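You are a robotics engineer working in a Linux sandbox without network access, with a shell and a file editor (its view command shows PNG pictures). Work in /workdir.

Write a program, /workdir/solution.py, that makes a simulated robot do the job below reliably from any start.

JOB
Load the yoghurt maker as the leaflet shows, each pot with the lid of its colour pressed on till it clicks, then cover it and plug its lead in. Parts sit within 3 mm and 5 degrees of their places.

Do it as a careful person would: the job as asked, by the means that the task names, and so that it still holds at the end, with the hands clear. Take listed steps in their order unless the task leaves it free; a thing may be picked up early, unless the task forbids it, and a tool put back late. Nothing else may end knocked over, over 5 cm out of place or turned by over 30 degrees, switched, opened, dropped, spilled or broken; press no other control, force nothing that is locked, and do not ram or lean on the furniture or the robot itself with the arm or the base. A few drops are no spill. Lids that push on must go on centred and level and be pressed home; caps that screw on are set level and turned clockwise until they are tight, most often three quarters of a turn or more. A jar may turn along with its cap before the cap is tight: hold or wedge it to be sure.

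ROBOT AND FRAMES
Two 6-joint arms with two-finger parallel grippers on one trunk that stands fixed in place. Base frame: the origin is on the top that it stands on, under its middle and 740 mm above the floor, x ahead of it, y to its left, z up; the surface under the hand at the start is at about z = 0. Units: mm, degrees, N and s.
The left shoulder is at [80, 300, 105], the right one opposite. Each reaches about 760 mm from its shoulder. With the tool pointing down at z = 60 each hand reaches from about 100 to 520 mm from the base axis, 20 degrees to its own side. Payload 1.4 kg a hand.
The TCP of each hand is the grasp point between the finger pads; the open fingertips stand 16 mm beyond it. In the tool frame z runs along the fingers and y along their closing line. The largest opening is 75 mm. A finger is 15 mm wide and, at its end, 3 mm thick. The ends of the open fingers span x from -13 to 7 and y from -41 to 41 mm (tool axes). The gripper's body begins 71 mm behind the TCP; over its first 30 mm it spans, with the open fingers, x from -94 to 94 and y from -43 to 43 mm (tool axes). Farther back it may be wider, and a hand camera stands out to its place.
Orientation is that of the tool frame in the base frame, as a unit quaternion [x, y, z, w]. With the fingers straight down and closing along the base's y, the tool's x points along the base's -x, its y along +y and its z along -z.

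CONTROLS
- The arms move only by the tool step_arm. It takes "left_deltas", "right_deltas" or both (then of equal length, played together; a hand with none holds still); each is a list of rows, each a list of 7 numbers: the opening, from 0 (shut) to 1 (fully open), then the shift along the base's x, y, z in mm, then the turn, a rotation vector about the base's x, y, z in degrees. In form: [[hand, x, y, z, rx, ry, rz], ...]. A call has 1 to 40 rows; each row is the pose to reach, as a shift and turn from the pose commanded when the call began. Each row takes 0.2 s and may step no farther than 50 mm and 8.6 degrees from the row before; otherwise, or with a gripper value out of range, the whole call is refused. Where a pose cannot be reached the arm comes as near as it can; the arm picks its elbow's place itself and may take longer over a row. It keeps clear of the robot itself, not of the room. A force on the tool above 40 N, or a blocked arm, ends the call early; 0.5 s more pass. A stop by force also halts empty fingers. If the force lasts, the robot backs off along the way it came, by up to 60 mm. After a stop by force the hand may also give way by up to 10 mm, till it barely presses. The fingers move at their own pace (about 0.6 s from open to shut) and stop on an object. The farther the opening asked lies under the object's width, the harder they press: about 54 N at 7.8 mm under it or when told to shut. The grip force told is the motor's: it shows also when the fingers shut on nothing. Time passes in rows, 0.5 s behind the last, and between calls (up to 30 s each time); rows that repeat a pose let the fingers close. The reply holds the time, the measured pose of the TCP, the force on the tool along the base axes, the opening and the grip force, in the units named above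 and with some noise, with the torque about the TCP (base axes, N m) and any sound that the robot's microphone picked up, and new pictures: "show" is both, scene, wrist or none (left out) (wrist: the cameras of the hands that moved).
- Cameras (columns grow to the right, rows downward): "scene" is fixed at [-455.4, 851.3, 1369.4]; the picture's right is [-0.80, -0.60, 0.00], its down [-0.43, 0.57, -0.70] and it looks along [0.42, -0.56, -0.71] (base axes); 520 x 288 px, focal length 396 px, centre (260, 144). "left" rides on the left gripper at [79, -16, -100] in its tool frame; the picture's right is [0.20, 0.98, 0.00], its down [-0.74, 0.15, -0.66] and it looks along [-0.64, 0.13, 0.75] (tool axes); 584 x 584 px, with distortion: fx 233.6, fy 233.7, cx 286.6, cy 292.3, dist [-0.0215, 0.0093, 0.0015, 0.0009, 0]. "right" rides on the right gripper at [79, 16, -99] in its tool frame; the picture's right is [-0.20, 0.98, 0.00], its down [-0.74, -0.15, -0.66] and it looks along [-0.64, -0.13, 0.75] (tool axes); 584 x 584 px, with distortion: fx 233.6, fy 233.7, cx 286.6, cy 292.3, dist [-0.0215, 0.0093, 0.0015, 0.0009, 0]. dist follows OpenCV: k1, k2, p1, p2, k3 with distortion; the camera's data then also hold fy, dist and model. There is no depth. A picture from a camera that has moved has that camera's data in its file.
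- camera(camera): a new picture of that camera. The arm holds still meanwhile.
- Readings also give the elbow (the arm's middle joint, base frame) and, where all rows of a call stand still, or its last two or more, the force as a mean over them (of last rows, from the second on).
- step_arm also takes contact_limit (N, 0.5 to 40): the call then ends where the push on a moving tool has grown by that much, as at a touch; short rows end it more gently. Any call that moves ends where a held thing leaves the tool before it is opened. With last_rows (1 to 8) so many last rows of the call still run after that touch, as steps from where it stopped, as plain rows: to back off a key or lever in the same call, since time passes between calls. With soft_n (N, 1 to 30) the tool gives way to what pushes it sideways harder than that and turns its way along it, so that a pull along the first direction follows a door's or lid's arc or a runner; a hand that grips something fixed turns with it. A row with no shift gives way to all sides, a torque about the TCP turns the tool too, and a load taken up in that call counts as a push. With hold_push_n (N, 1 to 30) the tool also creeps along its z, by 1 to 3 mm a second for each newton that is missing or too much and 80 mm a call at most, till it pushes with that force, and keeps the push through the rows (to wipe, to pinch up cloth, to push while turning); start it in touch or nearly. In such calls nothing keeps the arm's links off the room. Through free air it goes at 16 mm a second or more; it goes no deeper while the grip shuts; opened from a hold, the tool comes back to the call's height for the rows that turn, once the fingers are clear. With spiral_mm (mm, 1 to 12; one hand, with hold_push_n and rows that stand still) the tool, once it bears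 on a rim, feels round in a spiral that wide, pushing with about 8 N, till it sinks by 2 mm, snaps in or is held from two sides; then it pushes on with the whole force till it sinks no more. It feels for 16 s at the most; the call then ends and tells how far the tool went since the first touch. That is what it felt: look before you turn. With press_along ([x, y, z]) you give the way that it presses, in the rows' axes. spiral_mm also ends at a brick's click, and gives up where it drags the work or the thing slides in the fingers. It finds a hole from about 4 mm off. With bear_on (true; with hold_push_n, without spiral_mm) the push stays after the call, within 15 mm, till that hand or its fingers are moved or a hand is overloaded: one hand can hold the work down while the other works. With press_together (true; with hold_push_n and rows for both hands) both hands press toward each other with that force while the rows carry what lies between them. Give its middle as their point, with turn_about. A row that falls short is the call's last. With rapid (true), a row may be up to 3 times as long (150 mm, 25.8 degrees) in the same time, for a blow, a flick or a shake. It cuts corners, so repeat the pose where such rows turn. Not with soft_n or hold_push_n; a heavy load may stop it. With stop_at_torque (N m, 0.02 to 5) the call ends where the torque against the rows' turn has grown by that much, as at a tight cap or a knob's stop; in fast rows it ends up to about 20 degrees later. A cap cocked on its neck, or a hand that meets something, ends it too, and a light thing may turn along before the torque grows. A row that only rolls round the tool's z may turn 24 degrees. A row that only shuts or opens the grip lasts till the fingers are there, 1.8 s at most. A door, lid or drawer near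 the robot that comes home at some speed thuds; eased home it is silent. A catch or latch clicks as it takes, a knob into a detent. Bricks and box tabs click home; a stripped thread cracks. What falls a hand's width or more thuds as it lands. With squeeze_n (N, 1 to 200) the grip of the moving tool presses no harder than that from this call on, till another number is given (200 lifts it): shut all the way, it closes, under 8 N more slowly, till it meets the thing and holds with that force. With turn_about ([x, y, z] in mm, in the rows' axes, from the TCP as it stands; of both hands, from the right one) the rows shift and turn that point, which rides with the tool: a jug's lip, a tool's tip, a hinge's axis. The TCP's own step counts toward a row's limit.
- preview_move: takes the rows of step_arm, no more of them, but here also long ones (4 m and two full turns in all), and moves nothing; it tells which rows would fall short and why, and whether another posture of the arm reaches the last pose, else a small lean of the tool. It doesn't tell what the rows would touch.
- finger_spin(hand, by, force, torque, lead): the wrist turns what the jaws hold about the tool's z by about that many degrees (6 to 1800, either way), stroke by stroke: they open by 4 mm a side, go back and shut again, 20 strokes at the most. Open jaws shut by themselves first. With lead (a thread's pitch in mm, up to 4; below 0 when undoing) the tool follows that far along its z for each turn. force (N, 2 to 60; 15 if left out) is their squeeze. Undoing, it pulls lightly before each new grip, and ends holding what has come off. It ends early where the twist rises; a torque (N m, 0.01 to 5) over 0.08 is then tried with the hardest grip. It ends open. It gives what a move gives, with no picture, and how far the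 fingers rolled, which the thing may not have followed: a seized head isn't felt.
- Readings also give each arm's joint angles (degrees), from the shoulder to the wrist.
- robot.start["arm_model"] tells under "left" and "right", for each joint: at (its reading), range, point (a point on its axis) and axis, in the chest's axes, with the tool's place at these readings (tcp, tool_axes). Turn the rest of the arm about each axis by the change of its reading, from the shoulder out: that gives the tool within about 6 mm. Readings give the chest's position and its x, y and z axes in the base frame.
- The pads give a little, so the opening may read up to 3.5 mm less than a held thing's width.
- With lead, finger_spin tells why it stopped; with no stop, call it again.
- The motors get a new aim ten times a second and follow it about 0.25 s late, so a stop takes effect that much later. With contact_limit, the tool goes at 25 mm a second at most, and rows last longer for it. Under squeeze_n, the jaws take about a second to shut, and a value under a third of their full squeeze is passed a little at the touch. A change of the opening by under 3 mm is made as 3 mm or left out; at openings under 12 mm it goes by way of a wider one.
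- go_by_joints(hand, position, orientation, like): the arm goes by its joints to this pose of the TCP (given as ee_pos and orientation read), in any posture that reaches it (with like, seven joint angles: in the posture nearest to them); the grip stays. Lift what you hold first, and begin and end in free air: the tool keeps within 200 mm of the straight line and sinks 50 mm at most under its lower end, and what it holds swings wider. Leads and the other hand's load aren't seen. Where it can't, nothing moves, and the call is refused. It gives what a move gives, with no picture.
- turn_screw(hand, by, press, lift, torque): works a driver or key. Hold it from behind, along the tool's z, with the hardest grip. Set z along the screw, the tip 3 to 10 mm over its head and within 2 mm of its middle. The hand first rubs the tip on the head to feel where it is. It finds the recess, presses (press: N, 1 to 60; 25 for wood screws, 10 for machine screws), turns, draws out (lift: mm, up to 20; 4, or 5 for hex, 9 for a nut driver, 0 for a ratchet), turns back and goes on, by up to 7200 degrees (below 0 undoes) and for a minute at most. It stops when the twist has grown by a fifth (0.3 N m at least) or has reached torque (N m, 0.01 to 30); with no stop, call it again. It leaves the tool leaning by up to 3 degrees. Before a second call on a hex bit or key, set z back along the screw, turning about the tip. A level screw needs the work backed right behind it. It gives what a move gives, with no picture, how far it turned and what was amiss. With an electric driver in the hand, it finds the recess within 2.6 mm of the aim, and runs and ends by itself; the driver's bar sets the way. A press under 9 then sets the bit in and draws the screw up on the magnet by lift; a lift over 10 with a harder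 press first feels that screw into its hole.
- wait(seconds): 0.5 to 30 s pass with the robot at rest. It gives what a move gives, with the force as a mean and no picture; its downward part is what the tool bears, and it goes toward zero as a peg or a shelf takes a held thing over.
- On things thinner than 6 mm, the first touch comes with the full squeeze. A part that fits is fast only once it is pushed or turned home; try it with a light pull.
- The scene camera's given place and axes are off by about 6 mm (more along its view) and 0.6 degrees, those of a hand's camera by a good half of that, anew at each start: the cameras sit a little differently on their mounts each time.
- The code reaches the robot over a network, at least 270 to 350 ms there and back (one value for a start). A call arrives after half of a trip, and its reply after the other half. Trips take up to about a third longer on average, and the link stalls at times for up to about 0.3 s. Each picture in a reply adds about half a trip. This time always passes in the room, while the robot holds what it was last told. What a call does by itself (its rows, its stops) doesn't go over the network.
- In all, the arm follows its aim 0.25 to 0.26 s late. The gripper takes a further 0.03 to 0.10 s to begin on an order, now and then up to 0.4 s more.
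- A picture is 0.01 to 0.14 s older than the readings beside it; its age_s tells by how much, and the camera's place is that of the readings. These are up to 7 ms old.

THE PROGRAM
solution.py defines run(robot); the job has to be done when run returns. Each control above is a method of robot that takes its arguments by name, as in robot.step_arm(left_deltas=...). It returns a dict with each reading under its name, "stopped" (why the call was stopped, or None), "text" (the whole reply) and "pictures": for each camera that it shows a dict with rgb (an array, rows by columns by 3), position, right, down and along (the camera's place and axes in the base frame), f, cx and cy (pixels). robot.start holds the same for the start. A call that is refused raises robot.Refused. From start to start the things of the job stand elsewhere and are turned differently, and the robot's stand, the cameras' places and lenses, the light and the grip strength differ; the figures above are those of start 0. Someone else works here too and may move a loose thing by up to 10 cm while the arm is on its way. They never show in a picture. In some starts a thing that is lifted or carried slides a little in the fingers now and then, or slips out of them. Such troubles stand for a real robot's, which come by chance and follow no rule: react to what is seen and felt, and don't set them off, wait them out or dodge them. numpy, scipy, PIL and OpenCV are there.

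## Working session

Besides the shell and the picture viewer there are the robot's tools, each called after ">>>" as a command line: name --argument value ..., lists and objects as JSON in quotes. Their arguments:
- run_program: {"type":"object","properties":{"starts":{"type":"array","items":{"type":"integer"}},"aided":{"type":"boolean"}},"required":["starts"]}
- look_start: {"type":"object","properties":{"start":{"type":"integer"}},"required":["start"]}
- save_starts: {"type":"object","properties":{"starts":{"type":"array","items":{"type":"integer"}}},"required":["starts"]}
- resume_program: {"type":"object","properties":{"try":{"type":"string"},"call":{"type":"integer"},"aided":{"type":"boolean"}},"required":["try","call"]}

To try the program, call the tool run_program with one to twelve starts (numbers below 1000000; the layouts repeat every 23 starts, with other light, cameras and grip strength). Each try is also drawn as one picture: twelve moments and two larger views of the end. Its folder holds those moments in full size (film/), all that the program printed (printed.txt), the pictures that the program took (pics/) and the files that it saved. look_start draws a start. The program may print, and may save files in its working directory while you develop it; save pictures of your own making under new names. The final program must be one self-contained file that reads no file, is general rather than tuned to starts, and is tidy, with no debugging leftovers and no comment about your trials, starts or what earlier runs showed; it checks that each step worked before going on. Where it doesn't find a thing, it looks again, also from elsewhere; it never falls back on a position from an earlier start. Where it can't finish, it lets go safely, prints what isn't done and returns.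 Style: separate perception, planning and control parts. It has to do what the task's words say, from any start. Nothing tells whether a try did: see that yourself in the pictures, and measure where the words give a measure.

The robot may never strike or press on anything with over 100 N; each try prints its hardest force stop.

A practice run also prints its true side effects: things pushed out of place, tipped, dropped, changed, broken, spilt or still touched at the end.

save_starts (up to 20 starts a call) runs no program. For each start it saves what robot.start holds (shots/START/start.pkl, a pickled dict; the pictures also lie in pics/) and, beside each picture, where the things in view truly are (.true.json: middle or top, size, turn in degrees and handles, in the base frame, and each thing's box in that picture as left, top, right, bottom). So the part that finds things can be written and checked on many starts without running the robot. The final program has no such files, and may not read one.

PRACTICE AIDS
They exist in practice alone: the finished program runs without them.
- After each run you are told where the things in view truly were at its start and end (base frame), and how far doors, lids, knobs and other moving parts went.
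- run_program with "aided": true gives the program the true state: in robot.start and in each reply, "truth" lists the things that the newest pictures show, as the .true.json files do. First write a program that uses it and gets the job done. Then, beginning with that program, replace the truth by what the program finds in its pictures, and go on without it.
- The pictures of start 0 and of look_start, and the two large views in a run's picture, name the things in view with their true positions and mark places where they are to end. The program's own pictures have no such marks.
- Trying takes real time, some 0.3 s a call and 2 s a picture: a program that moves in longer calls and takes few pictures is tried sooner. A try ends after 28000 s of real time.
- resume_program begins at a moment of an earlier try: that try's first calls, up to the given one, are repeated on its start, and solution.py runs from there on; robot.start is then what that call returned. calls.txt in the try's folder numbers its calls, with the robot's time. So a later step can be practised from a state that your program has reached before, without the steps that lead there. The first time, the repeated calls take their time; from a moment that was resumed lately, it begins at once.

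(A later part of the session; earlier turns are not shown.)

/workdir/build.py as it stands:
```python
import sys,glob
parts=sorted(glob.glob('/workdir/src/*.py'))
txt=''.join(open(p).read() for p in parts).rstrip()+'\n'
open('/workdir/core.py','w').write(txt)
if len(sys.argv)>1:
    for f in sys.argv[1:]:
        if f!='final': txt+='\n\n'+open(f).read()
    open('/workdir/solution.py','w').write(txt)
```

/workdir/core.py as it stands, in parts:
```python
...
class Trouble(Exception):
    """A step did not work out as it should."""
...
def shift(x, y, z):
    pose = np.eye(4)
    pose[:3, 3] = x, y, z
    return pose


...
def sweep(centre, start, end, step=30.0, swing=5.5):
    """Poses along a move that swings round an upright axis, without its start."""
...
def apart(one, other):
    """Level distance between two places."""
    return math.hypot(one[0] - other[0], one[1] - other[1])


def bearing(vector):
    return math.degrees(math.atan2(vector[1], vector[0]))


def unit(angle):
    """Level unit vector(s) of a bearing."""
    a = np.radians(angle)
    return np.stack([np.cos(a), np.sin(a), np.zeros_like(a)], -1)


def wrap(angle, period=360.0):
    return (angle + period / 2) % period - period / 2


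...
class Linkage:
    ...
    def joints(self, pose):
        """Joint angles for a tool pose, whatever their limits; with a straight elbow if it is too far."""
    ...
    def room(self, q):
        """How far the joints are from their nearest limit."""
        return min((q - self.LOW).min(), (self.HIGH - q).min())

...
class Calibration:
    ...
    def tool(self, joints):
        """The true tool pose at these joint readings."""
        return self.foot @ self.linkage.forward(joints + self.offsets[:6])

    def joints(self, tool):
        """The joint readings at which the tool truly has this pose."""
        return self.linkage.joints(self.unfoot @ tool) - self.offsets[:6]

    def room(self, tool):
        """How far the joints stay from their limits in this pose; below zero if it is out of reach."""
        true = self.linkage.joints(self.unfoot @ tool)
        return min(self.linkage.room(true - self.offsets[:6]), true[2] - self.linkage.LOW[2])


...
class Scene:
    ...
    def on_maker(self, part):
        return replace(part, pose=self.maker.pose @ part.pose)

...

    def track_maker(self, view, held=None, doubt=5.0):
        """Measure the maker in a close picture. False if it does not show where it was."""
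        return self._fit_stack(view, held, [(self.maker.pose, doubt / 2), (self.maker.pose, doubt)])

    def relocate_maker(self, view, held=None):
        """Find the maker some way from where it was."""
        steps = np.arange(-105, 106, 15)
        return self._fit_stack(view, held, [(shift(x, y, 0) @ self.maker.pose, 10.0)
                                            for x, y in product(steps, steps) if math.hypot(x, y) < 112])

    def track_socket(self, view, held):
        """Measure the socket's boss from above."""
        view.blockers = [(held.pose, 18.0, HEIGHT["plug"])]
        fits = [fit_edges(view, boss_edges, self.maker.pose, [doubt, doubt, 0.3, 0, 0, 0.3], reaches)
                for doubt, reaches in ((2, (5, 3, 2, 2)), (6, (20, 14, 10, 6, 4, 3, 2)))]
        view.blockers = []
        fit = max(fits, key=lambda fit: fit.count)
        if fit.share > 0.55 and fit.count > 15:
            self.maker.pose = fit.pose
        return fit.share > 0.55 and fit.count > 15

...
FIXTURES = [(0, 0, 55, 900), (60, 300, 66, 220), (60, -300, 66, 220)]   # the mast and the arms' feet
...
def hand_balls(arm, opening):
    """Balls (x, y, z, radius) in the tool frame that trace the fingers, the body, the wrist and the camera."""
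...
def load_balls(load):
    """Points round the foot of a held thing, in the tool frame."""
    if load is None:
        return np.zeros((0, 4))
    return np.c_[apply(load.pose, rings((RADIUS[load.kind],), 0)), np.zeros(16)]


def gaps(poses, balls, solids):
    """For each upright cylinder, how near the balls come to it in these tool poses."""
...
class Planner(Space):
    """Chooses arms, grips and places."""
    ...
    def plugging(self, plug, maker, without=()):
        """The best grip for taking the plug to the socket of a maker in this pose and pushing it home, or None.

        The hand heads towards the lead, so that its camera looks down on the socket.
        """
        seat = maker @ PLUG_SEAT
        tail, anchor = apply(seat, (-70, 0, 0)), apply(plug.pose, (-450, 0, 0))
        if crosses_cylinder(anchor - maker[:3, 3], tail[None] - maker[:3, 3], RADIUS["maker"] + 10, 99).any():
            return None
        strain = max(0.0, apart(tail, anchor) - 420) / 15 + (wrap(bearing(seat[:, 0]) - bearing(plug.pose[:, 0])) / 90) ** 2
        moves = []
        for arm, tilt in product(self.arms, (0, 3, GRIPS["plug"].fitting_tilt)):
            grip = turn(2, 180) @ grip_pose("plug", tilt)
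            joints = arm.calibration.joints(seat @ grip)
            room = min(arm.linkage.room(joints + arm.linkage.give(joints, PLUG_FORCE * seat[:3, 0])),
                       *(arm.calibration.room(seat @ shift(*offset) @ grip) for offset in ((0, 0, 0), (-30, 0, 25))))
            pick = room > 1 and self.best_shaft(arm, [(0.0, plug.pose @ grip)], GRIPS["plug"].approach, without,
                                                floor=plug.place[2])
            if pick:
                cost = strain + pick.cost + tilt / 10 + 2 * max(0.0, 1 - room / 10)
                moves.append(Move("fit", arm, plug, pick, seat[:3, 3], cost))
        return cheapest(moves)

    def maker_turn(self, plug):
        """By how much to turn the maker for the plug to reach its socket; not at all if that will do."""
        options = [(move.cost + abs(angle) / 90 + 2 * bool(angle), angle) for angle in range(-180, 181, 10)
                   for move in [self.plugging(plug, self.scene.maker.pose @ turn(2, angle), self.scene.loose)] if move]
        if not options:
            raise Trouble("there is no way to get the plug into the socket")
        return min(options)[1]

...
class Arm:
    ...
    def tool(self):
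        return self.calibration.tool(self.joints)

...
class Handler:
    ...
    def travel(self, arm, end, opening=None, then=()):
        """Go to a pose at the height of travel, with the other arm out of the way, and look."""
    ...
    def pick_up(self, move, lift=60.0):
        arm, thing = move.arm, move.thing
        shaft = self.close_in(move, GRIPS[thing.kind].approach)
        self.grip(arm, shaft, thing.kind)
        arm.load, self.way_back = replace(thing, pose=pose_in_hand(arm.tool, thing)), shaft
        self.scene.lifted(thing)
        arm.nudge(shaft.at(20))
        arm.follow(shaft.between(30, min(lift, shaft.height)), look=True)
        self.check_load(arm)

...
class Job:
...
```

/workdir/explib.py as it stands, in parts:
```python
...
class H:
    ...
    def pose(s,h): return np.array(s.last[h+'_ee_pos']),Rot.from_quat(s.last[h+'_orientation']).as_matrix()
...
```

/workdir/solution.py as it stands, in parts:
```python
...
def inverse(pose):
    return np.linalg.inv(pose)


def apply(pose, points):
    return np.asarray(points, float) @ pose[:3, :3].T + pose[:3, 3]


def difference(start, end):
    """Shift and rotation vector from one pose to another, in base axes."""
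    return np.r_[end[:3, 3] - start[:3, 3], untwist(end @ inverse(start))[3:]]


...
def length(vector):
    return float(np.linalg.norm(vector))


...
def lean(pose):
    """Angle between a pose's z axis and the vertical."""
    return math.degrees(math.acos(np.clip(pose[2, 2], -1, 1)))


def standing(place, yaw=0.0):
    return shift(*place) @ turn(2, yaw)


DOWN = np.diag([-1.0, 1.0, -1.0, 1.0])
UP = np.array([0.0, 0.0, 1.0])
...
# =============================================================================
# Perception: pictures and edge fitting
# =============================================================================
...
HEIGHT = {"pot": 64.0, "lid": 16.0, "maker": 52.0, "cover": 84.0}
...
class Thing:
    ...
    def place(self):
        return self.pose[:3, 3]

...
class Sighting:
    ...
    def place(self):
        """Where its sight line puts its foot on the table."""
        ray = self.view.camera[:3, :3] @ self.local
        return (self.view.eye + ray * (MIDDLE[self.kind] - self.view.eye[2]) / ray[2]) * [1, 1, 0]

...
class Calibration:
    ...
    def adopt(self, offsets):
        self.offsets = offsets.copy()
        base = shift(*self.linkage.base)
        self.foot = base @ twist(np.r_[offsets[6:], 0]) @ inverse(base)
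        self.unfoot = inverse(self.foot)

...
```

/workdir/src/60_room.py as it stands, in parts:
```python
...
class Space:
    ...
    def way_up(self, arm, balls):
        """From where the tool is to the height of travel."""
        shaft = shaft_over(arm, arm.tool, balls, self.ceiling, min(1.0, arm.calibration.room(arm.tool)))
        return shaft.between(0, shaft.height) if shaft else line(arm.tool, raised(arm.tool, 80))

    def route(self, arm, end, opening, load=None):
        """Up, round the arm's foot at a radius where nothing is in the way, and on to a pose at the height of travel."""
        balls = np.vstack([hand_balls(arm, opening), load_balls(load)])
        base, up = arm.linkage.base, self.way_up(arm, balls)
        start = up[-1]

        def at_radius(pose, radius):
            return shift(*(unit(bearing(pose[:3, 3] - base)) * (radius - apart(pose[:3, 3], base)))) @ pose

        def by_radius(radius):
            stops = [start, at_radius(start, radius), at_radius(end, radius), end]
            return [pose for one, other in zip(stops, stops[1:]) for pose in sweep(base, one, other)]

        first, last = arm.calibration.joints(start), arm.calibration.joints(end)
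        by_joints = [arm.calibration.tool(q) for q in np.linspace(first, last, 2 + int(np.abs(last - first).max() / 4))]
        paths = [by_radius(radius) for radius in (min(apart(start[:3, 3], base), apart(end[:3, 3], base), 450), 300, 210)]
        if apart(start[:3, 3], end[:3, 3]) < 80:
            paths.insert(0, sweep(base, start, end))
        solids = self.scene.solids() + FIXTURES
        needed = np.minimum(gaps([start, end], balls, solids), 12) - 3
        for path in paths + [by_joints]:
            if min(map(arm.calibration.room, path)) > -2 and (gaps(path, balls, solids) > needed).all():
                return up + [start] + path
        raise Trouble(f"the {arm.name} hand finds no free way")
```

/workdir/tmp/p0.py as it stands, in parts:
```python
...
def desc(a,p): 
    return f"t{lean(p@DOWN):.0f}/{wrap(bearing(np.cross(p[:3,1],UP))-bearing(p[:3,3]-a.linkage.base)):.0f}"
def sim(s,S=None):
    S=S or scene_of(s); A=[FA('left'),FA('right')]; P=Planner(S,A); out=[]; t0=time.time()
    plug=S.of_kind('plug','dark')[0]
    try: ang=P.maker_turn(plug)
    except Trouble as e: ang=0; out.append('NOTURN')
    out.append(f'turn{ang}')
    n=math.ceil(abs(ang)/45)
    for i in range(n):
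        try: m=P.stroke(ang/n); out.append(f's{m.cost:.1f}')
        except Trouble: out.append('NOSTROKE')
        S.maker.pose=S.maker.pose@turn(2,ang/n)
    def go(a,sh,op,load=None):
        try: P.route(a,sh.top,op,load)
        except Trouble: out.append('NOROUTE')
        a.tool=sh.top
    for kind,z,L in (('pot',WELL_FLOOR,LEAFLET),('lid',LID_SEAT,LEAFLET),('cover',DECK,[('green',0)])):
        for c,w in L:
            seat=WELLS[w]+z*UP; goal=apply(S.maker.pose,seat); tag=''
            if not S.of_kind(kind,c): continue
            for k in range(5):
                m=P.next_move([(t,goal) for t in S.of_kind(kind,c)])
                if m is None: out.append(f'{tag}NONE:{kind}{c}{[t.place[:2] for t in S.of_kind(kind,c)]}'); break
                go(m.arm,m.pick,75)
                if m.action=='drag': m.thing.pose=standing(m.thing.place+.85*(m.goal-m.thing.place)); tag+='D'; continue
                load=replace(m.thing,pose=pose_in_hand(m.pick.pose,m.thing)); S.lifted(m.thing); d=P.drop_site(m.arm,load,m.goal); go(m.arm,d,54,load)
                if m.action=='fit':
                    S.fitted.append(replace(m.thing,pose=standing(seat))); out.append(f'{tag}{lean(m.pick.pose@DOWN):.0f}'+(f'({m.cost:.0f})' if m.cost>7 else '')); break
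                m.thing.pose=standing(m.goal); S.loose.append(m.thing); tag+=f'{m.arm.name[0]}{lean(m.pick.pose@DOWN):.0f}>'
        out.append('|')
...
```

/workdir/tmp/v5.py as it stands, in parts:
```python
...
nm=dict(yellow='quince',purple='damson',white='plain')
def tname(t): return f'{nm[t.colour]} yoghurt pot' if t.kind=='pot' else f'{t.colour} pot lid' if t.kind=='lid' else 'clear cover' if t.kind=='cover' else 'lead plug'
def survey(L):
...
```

```bash
cd /workdir && python3 - <<'E'
p='/workdir/src/65_plan.py'; s=open(p).read()
s=s.replace('''        strain = max(0.0, apart(tail, anchor) - 420) / 15 + (wrap(bearing(seat[:, 0]) - bearing(plug.pose[:, 0])) / 90) ** 2
''','''        strain = (max(0.0, apart(tail, anchor) - 420) / 15 + (apart(seat[:3, 3], plug.place) / 120) ** 4
                  + (wrap(bearing(seat[:, 0]) - bearing(plug.pose[:, 0])) / 90) ** 2)
''').replace('range(-180, 181, 10)','range(-180, 181, 5)')
open(p,'w').write(s)
E
cat > tmp/p2.py <<'E'
from p0 import *
import core
old=Planner.route
def route(self,arm,end,op,load=None):
    try: return old(self,arm,end,op,load)
    except Trouble:
        b=arm.linkage.base; balls=np.vstack([hand_balls(arm,op),load_balls(load)])
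        print(arm.name,arm.tool[:3,3],desc(arm,arm.tool),arm.calibration.joints(arm.tool),'->',end[:3,3],desc(arm,end),arm.calibration.joints(end),load and load.kind)
        p=sweep(b,arm.tool,end); print(np.round([arm.calibration.room(x) for x in p]),gaps(p,balls,FIXTURES),gaps([arm.tool,end],balls,FIXTURES)); raise
Planner.route=route
for s in (6,7,12,21): sim(s)
E
./py tmp/p2.py
```

```text
right [ 189.28 -358.67  138.96] t20/-46 [-19.55 -34.61 124.59  77.05 105.36  48.98] -> [  57.97 -105.25  135.25] t25/31 [ 85.36 -28.61 123.93  63.96  75.69 -33.17] None
[12. 13. 13. 14. 15. 15. 16. 17. 17. 18. 19. 19. 20. 20. 21. 21. 22. 22. 23. 23. 23. 23. 24. 24. 24. 24. 24. 24. 24. 24. 24. 24. 24. 24. 24.] [ 10.06 270.53 -31.02] [ 10.06 270.53   5.61]
6 turn-110 s0.0 s0.0 s0.0 20 15 15 25 15 15 15 | 30 15 15 15 20 20 NOROUTE 25 | 35 | plug r t3/-40 c3.3 6s
left [ 32.24 107.02 134.83] t35/-31 [ 86.28 -36.   129.83  58.93  67.13 -37.05] -> [405.73 100.73 164.37] t35/30 [ 34.89   9.01  89.21  52.03 109.36  30.11] pot
[31. 33. 35. 36. 38. 39. 40. 41. 42. 43. 43. 44. 44. 44. 44. 44. 43. 43. 42. 41. 40. 39. 38. 36.] [ -3.63  11.77 235.54] [ 12.23   8.84 287.45]
7 turn0 25 15 10 15 15 15 NOROUTE 35 | 40 25 45 25 15 15 20 | l60>15 | plug l t5/-53 c8.0 5s
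left [173.29 256.68 134.51] t5/45 [ 12.58 -29.56 123.46  82.09  93.    36.8 ] -> [378.25 206.7  165.97] t5/0 [16.34 19.58 71.48 83.94 90.    0.  ] pot
[ 8.  9. 10. 11. 11. 10.  9.  8.  6.  4.] [159.47  23.1  421.87] [152.7   12.46 421.25]
12 turn-150 s0.0 s0.0 s0.0 s0.0 20 15 NOROUTE 5 35 15 15 20 | 15 15 15 20 15 15 35 | 25 | plug l t3/-38 c4.3 5s
left [ 55.72  87.39 134.83] t35/-31 [ 80.54 -32.04 128.28  56.02  67.75 -35.75] -> [458.34 171.89 164.37] t35/0 [17.83  9.88 89.02 46.1  90.    0.  ] pot
[34. 35. 37. 38. 40. 41. 41. 42. 43. 43. 44. 44. 44. 44. 44. 44. 43. 43. 42.] [  4.19  31.21 248.38] [ 12.37  24.09 269.48]
21 turn25 s0.1 NOROUTE 35 15 15 25 15 15 20 | 30 15 15 45(9) 15 15 D40(7) | l72>20 | plug l t5/-52 c12.9 4s
```

```bash
cd /workdir && python3 - <<'E'
p='/workdir/src/60_room.py'; s=open(p).read()
old=s[s.index('    def route('):]
new='''    def route(self, arm, end, opening, load=None):
        """Up, round the arm's foot where nothing is in the way, and on to a pose at the height of travel."""
        balls = np.vstack([hand_balls(arm, opening), load_balls(load)])
        base, up = arm.linkage.base, self.way_up(arm, balls)
        start, solids = up[-1], self.scene.solids() + FIXTURES

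        def at_radius(pose, radius):
            return shift(*(unit(bearing(pose[:3, 3] - base)) * (radius - apart(pose[:3, 3], base)))) @ pose

        direct = sweep(base, start, end)
        nearer = min(apart(start[:3, 3], base), apart(end[:3, 3], base), 450)
        detours = [[]] if apart(start[:3, 3], end[:3, 3]) < 80 else []
        detours += [[at_radius(start, radius), at_radius(end, radius)] for radius in (nearer, 300, 210)]
        detours += [[at_radius(direct[int(part * len(direct))], radius)]
                    for part in (0.5, 0.25, 0.75) for radius in (300, 240, 180)]
        for wanted, detour in product((10.0, 1.0), detours):
            stops = [start, *detour, end]
            path = [pose for one, other in zip(stops, stops[1:]) for pose in sweep(base, one, other)]
            needed = np.minimum(gaps([start, end], balls, solids) - 3, wanted)
            if min(map(arm.calibration.room, path)) > min(0.0, arm.calibration.room(start), arm.calibration.room(end)) - 2:
                if (gaps(path, balls, solids) > needed).all():
                    return up + [start] + path
        raise Trouble(f"the {arm.name} hand finds no free way")


'''
s=s.replace(old,new); open(p,'w').write(s)
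E
./py tmp/p2.py;  ./py tmp/p0.py $(seq 0 22)
```

```text
6 turn-110 s0.0 s0.0 s0.0 20 15 15 25 15 15 15 | 30 15 15 15 20 20 25 | 35 | plug r t3/-40 c3.3 5s
7 turn0 25 15 10 15 15 15 35 | 40 25 45 25 15 15 20 | l60>15 | plug l t5/-53 c8.0 5s
12 turn-150 s0.0 s0.0 s0.0 s0.0 20 15 5 35 15 15 20 | 15 15 15 20 15 15 35 | 25 | plug l t3/-38 c4.3 5s
21 turn25 s0.1 35 15 15 25 15 15 20 | 30 15 15 45(9) 15 15 D40(7) | l72>20 | plug l t5/-52 c12.9 4s
0 turn-100 s0.0 s0.0 s0.0 15 15 10 20 15 15 20 | 15 15 10 30 15 15 35 | 35 | plug r t3/-40 c3.1 5s
1 turn0 15 15 15 20 15 15 20 | 15 15 15 15 15 25 5 | 35 | plug r t3/-40 c3.6 5s
2 turn0 15 15 10 15 15 15 15 | 15 15 15 15 35 25 35(8) | 40 | plug r t3/-40 c3.6 4s
3 turn0 15 15 20 20 15 15 5 | 15 15 15 35 15 40 45(9) | 35 | plug r t3/-40 c3.6 3s
4 turn0 l55>15 15 30 25 15 15 15 | 15 15 15 35 15 15 15 | 40 | plug r t3/-40 c3.6 5s
5 turn0 15 15 15 15 15 20 5 | 15 15 15 35 15 15 20 | 40 | plug r t3/-40 c3.6 5s
6 turn-110 s0.0 s0.0 s0.0 20 15 15 25 15 15 15 | 30 15 15 15 20 20 25 | 35 | plug r t3/-40 c3.3 5s
7 turn0 25 15 10 15 15 15 35 | 40 25 45 25 15 15 20 | l60>15 | plug l t5/-53 c8.0 5s
8 turn100 s0.0 s0.0 s0.0 35 15 15 20 15 15 15 | 45(9) 15 15 5(7) 5 25 | 30 | plug r t3/-40 c4.1 3s
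9 turn0 10 15 15 30 15 15 r35>15 | 15 20 25 40 15 25 D35 | l64>15 | plug l t5/-43 c7.5 5s
10 turn0 15 25 25 l50>15 15 15 15 | 45 15 15 15 15 15 15 | 30 | plug r t3/-40 c3.6 5s
11 turn0 15 15 20 r40>15 15 15 15 | 15 15 25 40(8) 15 10 5 | 40 | plug r t3/-40 c3.6 4s
12 turn-150 s0.0 s0.0 s0.0 s0.0 20 15 5 35 15 15 20 | 15 15 15 20 15 15 35 | 25 | plug l t3/-38 c4.3 4s
13 turn0 30 15 15 25 15 20 15 | 35 15 15 45(11) 15 20 D30 | l68>15 | plug l t5/-53 c8.0 4s
14 turn0 15 15 15 20 15 15 20 | 30 15 40 D30 15 15 15 | l60>15 | plug l t5/-53 c8.0 4s
15 turn0 15 15 20 25 15 15 20 | 15 15 15 15 15 15 l45>15 | 35 | plug r t3/-40 c3.6 5s
16 turn0 15 15 10 25 15 15 15 | 15 15 15 15 15 20 20 | 40 | plug r t3/-40 c3.6 4s
17 turn0 5 15 10 15 15 15 15 | 15 15 15 15 15 30 35 | 35 | plug r t3/-40 c3.6 4s
18 NOTURN turn0 15 15 15 25 15 15 15 | 15 15 15 15 15 15 25 | 40 | NOPLUG 5s
19 turn0 15 15 10 25 15 15 25 | 15 15 20 5 15 20 35 | 30 | plug r t3/-40 c3.6 4s
20 NOTURN turn0 15 15 15 25 15 15 15 | 15 15 20 30 15 15 l15>15 | 30 | NOPLUG 4s
21 turn25 s0.1 35 15 15 25 15 15 20 | 30 15 15 45(9) 15 15 D40(7) | l72>20 | plug l t5/-52 c12.9 4s
22 turn0 15 15 15 15 30 30 | DD25 15 20 40 15 15 20 | l64>15 | plug l t5/-43 c7.5 4s
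```

```bash
cd /workdir && df -h . | tail -1; ls runs/011_start1/pics | head -5; head -3 runs/011_start1/calls.txt | cut -c1-150; cat > exp/dev.py <<'E'
import pickle,sys,os,copy,traceback,time as _time
np.set_printoptions(precision=1,suppress=True,linewidth=200)
RESUME=None
class Rec:
    def __init__(s,r,n=0): s.r=r; s.start=r.start; s.Refused=r.Refused; s.n=n; s.t=0; s.now=r.start.get('truth') or []; s.log=[]
    def __getattr__(s,n):
        def f(**k):
            o=getattr(s.r,n)(**k); s.n+=1; s.t=o.get('time_s',s.t); s.now=o.get('truth') or s.now
            x=[l for l in o['text'].split('\n') if not l.startswith(('left','right','time_s','chest','stops so far'))]
            if x: T('!',' | '.join(x)[:230])
            s.log.append((s.n,{a:b for a,b in o.items() if a not in('pictures','text')})); return o
        return f
REC=None; TR=[]; VIEWS=[]; JOB=None
def T(*a): TR.append(f'{REC.n} {REC.t:.0f}s '+' '.join(str(round(x,2)) if isinstance(x,float) else str(x) for x in a))
def tru(kind,near):
    nm={'pot':'yoghurt pot','lid':'lid','cover':'cover','plug':'plug','maker':'maker'}[kind]
    c=[t for t in REC.now if t['name'].endswith(nm)]
    if not c: return None
    t=min(c,key=lambda t:length(np.array(t['centre'])-near)); P=np.array(t['centre'],float)
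    if kind=='maker': return apply(standing(P*[1,1,0],t['yaw']+180),[-9.5,-4.2,0]),wrap(t['yaw']+180)
    return P-[0,0,HEIGHT[kind]/2],t['tilt']
def wrapm(cls,name,after):
    old=getattr(cls,name)
    def f(self,*a,**k):
        r=old(self,*a,**k); after(self,r,*a,**k); return r
    setattr(cls,name,f)
FITS=[]
_fe=fit_edges
def fit_edges(*a,**k):
    f=_fe(*a,**k); FITS.append(f); del FITS[:-4]; return f
fs=lambda n=1:' '.join(f'{f.share:.2f}/{f.count}' for f in FITS[-n:])
def dsc(a,p): return f"t{lean(p@DOWN):.0f}/{wrap(bearing(np.cross(p[:3,1],UP))-bearing(p[:3,3]-a.linkage.base)):.0f}"
def onview(a,v):
    S=JOB.scene; VIEWS.append(dict(n=REC.n,arm=a.name,pic={k:x for k,x in v.picture.items() if k!='rgb'},mount=v.mount,tool=v.tool,opening=v.opening,load=copy.deepcopy(a.load),maker=copy.deepcopy(S.maker),fitted=copy.deepcopy(S.fitted),loose=copy.deepcopy(S.loose),truth=REC.now,by=sys._getframe(3).f_code.co_name))
wrapm(Arm,'view',onview)
wrapm(Scene,'confirm',lambda s,r,v,t,d:T(' confirm',t.name,r,t.place,fs(),tru(t.kind,t.place)))
wrapm(Scene,'track_maker',lambda s,r,*a:T(' maker',r,s.maker.place,bearing(s.maker.pose[:,0]),fs(2),tru('maker',s.maker.place)))
wrapm(Scene,'relocate_maker',lambda s,r,*a:T(' RELOCATE',r,s.maker.place))
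wrapm(Scene,'track_socket',lambda s,r,*a:T(' socket',r,apply(s.maker.pose,[133,0,0]),fs(2)))
wrapm(Scene,'admit',lambda s,r,v,p:T(' admit',r,fs(),FITS[-1].pose[:3,3]-s.on_maker(p).place,tru(p.kind,s.on_maker(p).place)))
def onload(s,r,a):
    G=inverse(a.load.pose); T(' load',apply(G,[0,0,9]),'pitch',lean(G@DOWN),'lean',lean(r[1].pose),r[1].place,fs(2),'w',a.opening,tru(a.load.kind,r[1].place))
wrapm(Handler,'check_load',onload)
wrapm(Arm,'sink',lambda a,r,sh,**k:T(' sink',float(r),'off',difference(sh.pose,a.tool)[:2],'F',a.force))
wrapm(Arm,'bear',lambda a,r,g,w,F,l:T('  bear',F,difference(g,a.tool),a.force,a.snapped))
wrapm(Planner,'next_move',lambda s,m,t:T('plan',len(t),*((m.action,m.arm.name,m.thing.name,m.thing.place,dsc(m.arm,m.pick.pose),m.goal,float(m.cost)) if m else ())))
wrapm(Planner,'maker_turn',lambda s,r,p:T('turn',r,p.place,bearing(p.pose[:,0])))
wrapm(Planner,'lookout',lambda s,r,p,a=None:T('lookout',p))
wrapm(Job,'survey',lambda s,r:T('survey',s.scene.maker.place,[a.calibration.offsets for a in s.arms],' '.join(f'{t.colour[0]}{t.kind[:2]}{t.support:.1f}@{t.place[0]:.0f},{t.place[1]:.0f}' for t in s.scene.loose)))
def onq(s,r,action,*a):
    if r: T('TROUBLE',action.__name__,r); print(REC.n,action.__name__,a if action.__name__!='park' else '',str(r)[:100])
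wrapm(Job,'quietly',onq)
_att=Job.attempt; STATES={}
def att(self,action,args):
    i=[(s[1].__name__,s[2]) for s in _steps(self)].index((action.__name__,args)); T('STEP',i,action.__name__,args,f'cpu{_time.process_time():.0f}')
    STATES[i]=pickle.dumps(dict(n=REC.n,scene={k:([vars(t) for t in v] if k in('loose','fitted') else vars(v) if k=='maker' and v else v) for k,v in vars(self.scene).items()},arms=[(a.calibration.offsets,a.calibration.mount,a.aim,a.asked_opening) for a in self.arms]))
    return _att(self,action,args)
Job.attempt=att; _steps=Job.steps
def run(robot):
    global REC,JOB
    REC=Rec(robot)
    if RESUME:
        st=pickle.loads(pickle.load(open(f'/workdir/runs/{RESUME[0]}/states.pkl','rb'))[RESUME[1]]); REC.n=st['n']
        REC.start=dict(robot.start,pictures={h:dict(position=[0,0,0],right=[1,0,0],down=[0,1,0],along=[0,0,1]) for h in('left','right')})
    JOB=Job(REC)
    if RESUME:
        for k,v in st['scene'].items(): setattr(JOB.scene,k,[Thing(**t) for t in v] if k in('loose','fitted') else Thing(**v) if k=='maker' else v)
        for a,(o,m,aim,op) in zip(JOB.arms,st['arms']): a.calibration.adopt(o); a.calibration.mount=m; a.aim=aim; a.asked_opening=op; a.reply=dict(a.reply,pictures={})
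        Job.steps=lambda s:_steps(s)[RESUME[1]:RESUME[2]]
    try: JOB.run()
    except Exception: print(traceback.format_exc()[-900:])
    finally:
        open('trace.txt','w').write('\n'.join(TR)+'\n'); pickle.dump(STATES,open('states.pkl','wb'))
        pickle.dump(([{k:(vars(x) if isinstance(x,Thing) else [vars(t) for t in x] if k in('loose','fitted') else x) for k,x in v.items()} for v in VIEWS],REC.log),open('views.pkl','wb'))
        print('calls',REC.n,'time',REC.t,'cpu',round(_time.process_time()))
E
cat > mk <<'E'
#!/bin/bash
# ./mk            -> dev build;  ./mk RUN FIRST LAST -> dev build that resumes at step FIRST
cd /workdir; python3 build.py exp/dev.py $EXTRA
if [ -n "$1" ]; then sed -i "s/^RESUME=None/RESUME=('$1',$2,${3:-99})/" solution.py; grep -m1 "STEP $2 " runs/$1/trace.txt; fi
E
chmod +x mk; ./mk
./py -c "import solution"
```

```text
/dev/vda        252G  2.4G   79G   3% /
000_left.json
000_left.png
000_right.json
000_right.png
000_scene.json
1 1.5 s step_arm
2 4.5 s step_arm
3 7.5 s step_arm
```

>>> run_program --starts '[1]' --aided true

```text
start 1: the program ran to its end; ended at 1043 s after 528 calls; force stops 0; side effects: none; picture: runs/022_start1/film.png
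truly, at the start (base frame, mm): yoghurt maker middle [352.0, -292.0, 26.0], turned -90.0 degrees; plain yoghurt pot middle [429.0, -564.0, 32.0], turned 51.0 degrees; damson yoghurt pot middle [263.0, -489.0, 32.0], turned 25.0 degrees; quince yoghurt pot middle [430.0, -472.0, 32.0], turned -16.0 degrees; damson yoghurt pot middle [538.0, -400.0, 32.0], turned -42.0 degrees; quince yoghurt pot middle [140.0, -585.0, 32.0], turned 128.0 degrees; damson yoghurt pot middle [405.0, -678.0, 32.0], turned -62.0 degrees; quince yoghurt pot middle [534.0, -484.0, 32.0], turned 98.0 degrees; clear cover middle [544.0, 38.0, 42.0], turned -92.0 degrees; white pot lid middle [363.0, 59.0, 8.0], turned -93.0 degrees; purple pot lid middle [136.0, 169.0, 8.0], turned -114.0 degrees; yellow pot lid middle [143.0, -206.0, 8.0], turned 25.0 degrees; purple pot lid middle [150.0, -69.0, 8.0], turned -96.0 degrees; yellow pot lid middle [234.0, -595.0, 8.0], turned 26.0 degrees; purple pot lid middle [293.0, -50.0, 8.0], turned -109.0 degrees; yellow pot lid middle [314.0, 162.0, 8.0], turned 149.0 degrees
truly, at the end (base frame, mm): yoghurt maker middle [352.0, -292.0, 26.0], turned -90.0 degrees; plain yoghurt pot middle [354.0, -300.0, 56.0], turned 86.0 degrees; damson yoghurt pot middle [291.0, -265.0, 56.0], turned 78.0 degrees; quince yoghurt pot middle [293.0, -336.0, 56.0], turned 15.0 degrees; damson yoghurt pot middle [355.0, -371.0, 56.0], turned -88.0 degrees; quince yoghurt pot middle [353.0, -228.0, 56.0], turned -158.0 degrees; damson yoghurt pot middle [416.0, -264.0, 56.0], turned -9.0 degrees; quince yoghurt pot middle [417.0, -335.0, 56.0], turned 114.0 degrees; clear cover middle [355.0, -300.0, 86.0], turned -127.0 degrees; white pot lid middle [354.0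, -300.0, 84.0], turned -142.0 degrees; purple pot lid middle [416.0, -264.0, 84.0], turned 171.0 degrees; yellow pot lid middle [417.0, -335.0, 84.0], turned 18.0 degrees; purple pot lid middle [291.0, -265.0, 84.0], turned -157.0 degrees; yellow pot lid middle [353.0, -228.0, 84.0], turned 84.0 degrees; purple pot lid middle [355.0, -371.0, 84.0], turned 176.0 degrees; yellow pot lid middle [293.0, -336.0, 84.0], turned 94.0 degrees
110 load_pot ('purple', 6) the purple pot is no longer where it was
209 load_pot ('yellow', 5) the yellow pot is no longer where it was
The maker is loaded, covered and plugged in.
calls 528 time 1043.2 cpu 59
```

```bash
cd /workdir; cut -c1-200 runs/022_start1/trace.txt | awk 'NR<=48 || (/^(10[0-9]|11[0-9]) /)' ; echo ...; sed -n '/STEP 9 /,/STEP 10 /p;/STEP 16 /,$p' runs/022_start1/trace.txt | cut -c1-200
```

```text
0 0s STEP 0 f () cpu1
12 52s survey [ 353.8 -305.8    0. ] [array([ 0.1,  0. , -0.1, -0.5,  0.7,  3.1,  3.6,  0.3,  1.1,  0.2, -0.6]), array([ 0.4,  0.2, -0.2, -0.8,  3.4,  2.4, -3.6, -0.3,  0.9,  0.1, -0.4])] yli2.5@318,1
12 52s STEP 1 face_socket () cpu22
12 52s lookout [ 277.2 -124.5    0. ]
13 79s turn 0 [ 278.  -123.5    0. ] 179.39
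13 79s STEP 2 load_pot ('white', 0) cpu24
13 79s plan 1 fit right white pot [ 427.5 -570.8    0. ] t15/0 [ 353.8 -305.8   24. ] 0.78
14 88s  confirm white pot True [ 426.2 -568.     1.5] 0.86/54 (array([ 429., -564.,    0.]), 0)
14 88s plan 1 fit right white pot [ 426.2 -568.     1.5] t15/0 [ 353.8 -305.8   24. ] 0.78
15 91s  confirm white pot True [ 427.6 -570.7    3.8] 0.72/51 (array([ 429., -564.,    0.]), 0)
24 103s  sink -0.08 off [-0.1 -0.4] F [ 0.5 -1.3  0.9]
27 108s  load [ 0.2  0.2 38.4] pitch 15.77 lean 0.47 [ 426.5 -569.4   64.6] 0.79/46 0.74/43 w 52.9 (array([ 429., -564.,   62.]), 0)
28 113s  load [ 0.2  0.2 38.4] pitch 15.77 lean 0.84 [ 349.2 -305.2  117.9] 0.38/22 0.46/26 w 52.9 (array([ 349., -300.,  117.]), 0)
28 113s  maker True [ 354.9 -305.7    2.7] 89.34 0.78/166 0.77/165 (array([ 356.2, -301.5,    0. ]), 90.0)
29 116s  load [-0.1  0.3 38.5] pitch 16.08 lean 1.4 [ 351.4 -305.3   67.7] 0.67/39 0.72/41 w 52.9 (array([ 351., -300.,   67.]), 0)
29 116s  maker True [ 356.2 -305.5    2.6] 89.52 0.73/144 0.73/144 (array([ 356.2, -301.5,    0. ]), 90.0)
31 119s  load [-0.2  0.4 38.6] pitch 16.03 lean 0.23 [ 355.9 -305.7   55.6] 0.72/41 0.82/47 w 52.9 (array([ 355., -300.,   55.]), 1)
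31 119s  maker True [ 355.5 -305.8    2.2] 89.39 0.73/142 0.73/141 (array([ 356.2, -301.5,    0. ]), 90.0)
38 128s  sink -1.12 off [-0.6 -0.1] F [ 0.9 -0.2  5.8]
41 133s  admit True 0.47/33 [-0.6 -0.  -1.1] (array([ 354., -300.,   24.]), 0)
41 133s STEP 3 load_pot ('purple', 2) cpu26
41 133s plan 3 fit right purple pot [ 262.1 -494.4    0. ] t15/0 [ 293.5 -269.1   26.2] 0.8
42 137s  confirm purple pot True [ 261.7 -494.8    0.3] 0.86/62 (array([ 263., -489.,    0.]), 0)
42 137s plan 1 fit right purple pot [ 261.7 -494.8    0.3] t15/0 [ 293.5 -269.1   26.2] 0.8
43 141s  confirm purple pot True [ 262.1 -495.9   -0.1] 0.88/64 (array([ 263., -489.,    0.]), 0)
52 153s  sink -0.2 off [ 0.1 -0.9] F [-0.6 -0.1  1.3]
55 158s  load [ 1.3  0.3 37.4] pitch 14.54 lean 0.07 [ 260.4 -494.4   59.3] 0.93/51 0.93/51 w 53.3 (array([ 261., -488.,   58.]), 0)
56 163s  load [ 1.3  0.3 37.3] pitch 14.4 lean 0.29 [ 292.5 -268.8  119.4] 0.77/43 0.77/43 w 53.3 (array([ 291., -264.,  119.]), 0)
56 163s  maker True [ 354.6 -305.8    2. ] 89.32 0.78/138 0.79/141 (array([ 357.2, -301.5,    0. ]), 90.0)
57 166s  load [ 1.2  0.4 37.5] pitch 14.5 lean 1.29 [ 288.2 -269.8   67.1] 0.67/37 0.67/36 w 53.3 (array([ 287., -264.,   67.]), 1)
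57 166s  maker True [ 355.9 -305.7    2.1] 89.24 0.77/98 0.77/98 (array([ 357.2, -301.5,    0. ]), 90.0)
61 171s  load [ 1.2  0.5 37.5] pitch 14.51 lean 0.37 [ 294.5 -269.2   56.1] 0.62/34 0.65/35 w 53.3 (array([ 292., -264.,   56.]), 1)
61 171s  maker True [ 355.3 -306.     2. ] 89.26 0.77/103 0.77/103 (array([ 357.2, -301.5,    0. ]), 90.0)
70 183s  sink -1.92 off [-0.2  0.3] F [ 1.2 -0.8 11.7]
73 188s  admit True 0.86/63 [-0.7  0.1 -2.4] (array([ 292., -264.,   24.]), 0)
73 188s STEP 4 load_pot ('purple', 4) cpu27
73 188s plan 2 fit right purple pot [ 535.2 -406.1    0. ] t20/0 [ 354.4 -378.    26. ] 2.44
74 193s  confirm purple pot True [ 536.7 -408.    -0.1] 0.85/62 (array([ 538., -400.,    0.]), 0)
74 193s plan 1 fit right purple pot [ 536.7 -408.    -0.1] t20/0 [ 354.4 -378.    26. ] 2.37
75 196s  confirm purple pot True [ 539.2 -408.8    2.4] 0.93/68 (array([ 538., -400.,    0.]), 0)
87 212s  sink 0.01 off [-0.8 -0.6] F [-2.5  1.  -1.1]
90 217s  load [ 0.1  0.2 39.8] pitch 19.49 lean 0.61 [ 541.3 -409.1   61.3] 0.72/42 0.70/40 w 52.9 (array([ 540., -401.,   60.]), 1)
91 222s  load [ 0.1  0.4 39.8] pitch 19.4 lean 0.33 [ 353.1 -379.   116.5] 0.62/35 0.62/35 w 52.9 (array([ 352., -373.,  116.]), 0)
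91 222s  maker True [ 355.7 -306.1    1.4] 89.57 0.62/169 0.62/169 (array([ 357.2, -301.5,    0. ]), 90.0)
92 227s  load [ 0.3  0.4 39.6] pitch 19.38 lean 1.17 [ 351.2 -375.1   65.2] 0.89/50 0.88/49 w 52.9 (array([ 351., -370.,   64.]), 2)
92 227s  maker True [ 356.7 -306.3    1.8] 90.28 0.63/114 0.63/115 (array([ 357.2, -301.5,    0. ]), 90.0)
95 231s  load [ 0.3  0.5 39.6] pitch 19.29 lean 0.28 [ 357.2 -378.9   56.3] 0.88/49 0.88/49 w 52.9 (array([ 356., -373.,   56.]), 0)
95 231s  maker True [ 355.3 -305.9    0.8] 90.04 0.66/107 0.64/101 (array([ 357.2, -301.5,    0. ]), 90.0)
105 244s  sink -0.69 off [-0.9  0.2] F [-0.2  0.6  8.6]
108 249s  admit True 0.82/61 [-0.8 -0.6 -0.6] (array([ 355., -371.,   24.]), 0)
108 249s STEP 5 load_pot ('purple', 6) cpu29
108 249s plan 1 fit right purple pot [ 402.  -684.3    0. ] t20/0 [ 417.6 -269.8   24.8] 1.77
109 255s  confirm purple pot True [ 396.8 -677.4   -6.7] 0.80/59 (array([ 405., -678.,    0.]), 0)
109 255s plan 1 fit right purple pot [ 396.8 -677.4   -6.7] t20/0 [ 417.6 -269.8   24.8] 1.57
110 258s  confirm purple pot False [ 396.8 -677.4   -6.7] 0.14/10 (array([ 405., -678.,    0.]), 0)
110 258s TROUBLE load_pot the purple pot is no longer where it was
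112 262s plan 1 fit right purple pot [ 396.8 -677.4   -6.7] t20/0 [ 417.6 -269.8   24.8] 1.57
113 264s  confirm purple pot True [ 405.1 -685.2    4.1] 0.89/66 (array([ 405., -678.,    0.]), 0)
113 264s plan 1 fit right purple pot [ 405.1 -685.2    4.1] t20/0 [ 417.6 -269.8   24.8] 1.87
114 267s  confirm purple pot True [ 403.5 -684.4    1.9] 0.89/66 (array([ 405., -678.,    0.]), 0)
...
245 494s STEP 9 lid_pot ('white', 0) cpu38
245 494s plan 1 fit right white lid [366.2  56.8   0. ] t15/0 [ 356.8 -304.9   77.1] 2.94
246 499s  confirm white lid True [366.3  51.5   1.8] 1.00/46 (array([363.,  59.,   0.]), 0)
246 499s plan 1 fit right white lid [366.3  51.5   1.8] t15/0 [ 356.8 -304.9   77.1] 2.84
247 503s  confirm white lid True [368.5  55.    4. ] 1.00/47 (array([363.,  59.,   0.]), 0)
252 510s  sink 0.76 off [-0.1  0. ] F [0.9 0.1 0.7]
255 515s  load [ 1.1  0.1 11.5] pitch 15.54 lean 0.34 [370.   54.6  66.7] 0.97/35 0.97/35 w 54.0 (array([366.,  60.,  62.]), 0)
256 521s  load [ 0.8  0.1 11.8] pitch 15.55 lean 0.42 [ 357.1 -305.3  117.5] 1.00/36 1.00/36 w 54.0 (array([ 356., -300.,  117.]), 0)
256 521s  maker True [ 356.1 -305.1    0. ] 90.12 0.55/231 0.55/231 (array([ 357.2, -301.5,    0. ]), 90.0)
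257 523s  load [ 0.9  0.1 11.7] pitch 15.23 lean 0.72 [ 354.4 -305.2  108.3] 0.81/29 0.81/29 w 54.0 (array([ 354., -300.,  107.]), 1)
257 523s  maker True [ 356.3 -305.2    0.5] 90.11 0.54/222 0.54/222 (array([ 357.2, -301.5,    0. ]), 90.0)
259 526s  load [ 0.8  0.1 11.8] pitch 15.05 lean 0.35 [ 357.  -305.1   97.5] 0.69/25 0.69/25 w 54.0 (array([ 356., -300.,   97.]), 0)
259 526s  maker True [ 356.6 -304.9   -0.1] 90.15 0.54/217 0.55/218 (array([ 357.2, -301.5,    0. ]), 90.0)
264 533s  sink 1.41 off [-0.4  0.5] F [-1.6 -0.4  7.9]
265 534s   bear 9 [-0.8 -1.4  0.3 -0.2  0.3 -0.1] [-0.5  0.2 17.9] False
266 536s ! heard: snap
266 536s   bear 12 [-1.6 -1.7 -1.3 -0.2  0.5 -0.1] [-0.7  1.3 23.8] True
267 538s   bear 0 [-0.9 -1.7  0.5 -0.1 -0.  -0.2] [-1.1  0.3  8.3] True
270 542s  admit True 0.96/46 [-1.3  0.  -0.1] (array([ 355., -300.,   76.]), 0)
270 542s STEP 10 lid_pot ('purple', 2) cpu39
438 873s STEP 16 put_cover_on () cpu55
438 873s plan 1 fit right cover [550.5  28.2   0. ] t40/0 [ 355.3 -305.6   44.8] 3.24
439 880s  confirm cover True [545.5  31.4   5. ] 1.00/42 (array([544.,  38.,   0.]), 0)
439 880s plan 1 fit right cover [545.5  31.4   5. ] t35/0 [ 355.3 -305.6   44.8] 3.2
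440 883s  confirm cover True [545.   32.    4.7] 0.98/41 (array([544.,  38.,   0.]), 0)
447 893s  sink -2.93 off [-0.5  0. ] F [4.4 3.8 1. ]
450 898s  load [-1.2 -0.1 72. ] pitch 34.47 lean 0.57 [535.4  23.5  56.6] 1.00/26 1.00/26 w 31.1 (array([534.,  31.,  52.]), 0)
451 903s  load [-1.1 -0.1 71.9] pitch 34.39 lean 0.65 [ 353.7 -306.7  117.3] 1.00/26 1.00/26 w 31.1 (array([ 355., -301.,  116.]), 0)
451 903s  maker True [ 357.5 -305.3   -0.5] 89.9 0.56/271 0.56/270 (array([ 357.2, -302.5,    0. ]), 90.0)
452 906s  load [-1.1 -0.1 72. ] pitch 34.36 lean 1.65 [ 351.3 -305.8  111.9] 0.96/25 0.96/25 w 31.1 (array([ 353., -301.,  110.]), 1)
452 906s  maker True [ 358.  -304.8   -0.2] 90.03 0.57/277 0.58/280 (array([ 357.2, -302.5,    0. ]), 90.0)
457 913s  load [-1.1 -0.1 71.9] pitch 34.31 lean 0.38 [ 358.8 -305.2  102.8] 0.88/23 0.92/24 w 31.1 (array([ 359., -300.,  101.]), 1)
457 913s  maker True [ 357.8 -304.7   -0.1] 90.11 0.62/287 0.62/285 (array([ 357.2, -302.5,    0. ]), 90.0)
467 926s  sink 3.89 off [-2.4  0.1] F [-6.8 -1.9  6.1]
470 931s  admit True 0.82/36 [-2.7 -0.   1.9] (array([ 355., -300.,   44.]), 0)
470 931s STEP 17 plug_in () cpu57
471 937s  confirm plug True [ 276.6 -124.     3.4] 0.86/44 None
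472 941s  confirm plug True [ 278.8 -123.2   -0.4] 0.96/45 None
479 951s  sink 0.75 off [-0.8 -0.2] F [-0.5 -0.6  1. ]
482 955s  load [ 0.5 -0.2  9.6] pitch 3.49 lean 0.3 [ 282.3 -122.8   40.3] 0.80/12 0.87/13 w 18.9 None
483 962s  load [ 0.6 -0.2  9.8] pitch 3.77 lean 0.48 [ 360.5 -122.9   43.4] 0.87/13 0.87/13 w 19.2 None
483 962s  socket True [ 357.2 -173.6   -0.1] 0.76/29 0.76/29
486 966s  load [ 0.9 -0.2 10. ] pitch 4.08 lean 0.48 [ 356.9 -137.2   25.2] 0.73/11 0.38/8 w 19.2 None
486 966s  socket True [ 357.2 -172.5   -0. ] 0.82/33 0.82/33
492 974s  sink -0.19 off [-0.8 -0.5] F [0.5 1.  5.2]
493 975s  load [ 0.9 -0.2 10. ] pitch 4.08 lean 0.31 [ 356.5 -136.1   -0.3] 0.13/2 0.06/1 w 19.2 None
493 975s  socket False [ 357.2 -172.5   -0. ] 0.03/1 0.10/1
497 981s   bear 1 [-1.4 11.6  1.4 -0.4  0.2 -0.1] [-0.5 -0.1 -1.5] False
498 983s   bear 3 [-0.9  8.   1.5 -0.7  0.2 -0. ] [-0.1  4.   1.4] False
499 985s   bear 6 [-0.2  5.9  1.6 -0.1 -0.  -0.5] [1.4 7.  3. ] False
500 986s   bear 9 [ 0.1  1.9  1.6 -0.4 -0.1 -0.5] [-1.5  8.4  1.1] False
501 988s   bear 12 [ 0.8 -0.1  1.7  0.3 -0.2 -1. ] [ 0.5 13.8  4.9] False
502 990s   bear 15 [ 0.8 -2.1  1.4  0.4 -0.2 -1.1] [-1.2 18.3  9.4] False
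503 992s   bear 18 [ 1.  -3.2  1.6  1.3 -0.2 -1.3] [-0.5 19.7  8.1] False
504 993s   bear 21 [ 1.1 -4.   1.8  1.3 -0.1 -1.4] [-4.2 21.5  6.6] False
505 995s   bear 24 [-0.1 -5.9  0.7  1.4  0.1 -1.6] [ 0.1 25.2  8.9] False
506 997s   bear 27 [-0.2 -8.   0.7  1.7  0.2 -1.8] [ 0.8 30.3  7.3] False
507 998s   bear 30 [ 0.4 -9.3  0.6  1.9  0.3 -2. ] [-1.5 34.8  9. ] False
508 1000s   bear 33 [ 0.1 -9.8  0.4  2.1  0.3 -2.1] [-1.3 36.4  9.2] False
509 1005s   bear 0 [ 0.6 -0.   1.7  3.1  0.1  0.1] [1.1 6.2 6.5] False
516 1014s   bear 1 [-0.1 17.4  0.7 -0.7 -0.1 -0.2] [-1.8  0.2 -0.6] False
517 1016s   bear 3 [-1.2  9.4 -0.3 -1.8  0.4 -0.4] [ 0.7  2.4 -0.7] False
518 1018s   bear 6 [-0.9  5.6 -1.5 -0.7  0.  -1. ] [1.1 7.7 1.8] False
519 1020s   bear 9 [-0.3  1.8 -1.4 -0.5  0.4 -1.3] [-1.2 10.5  2. ] False
520 1022s   bear 12 [-0.1  0.2 -0.9  0.3  0.  -1.4] [-0.2 14.1  3.8] False
521 1023s   bear 15 [-0.2 -1.6 -1.3  0.4  0.1 -1.6] [-1.6 16.1  3.5] False
522 1025s ! heard: snap
522 1025s   bear 18 [-0.1 -6.  -1.5  0.1  0.2 -1.4] [ 0.4 18.8  6.1] True
523 1028s   bear 0 [-0.5 -1.4 -1.   1.   0.1 -0.3] [-2.   2.3 -1.7] True
526 1033s  admit True 0.52/25 [-1.8 -0.4  1.3] None
```

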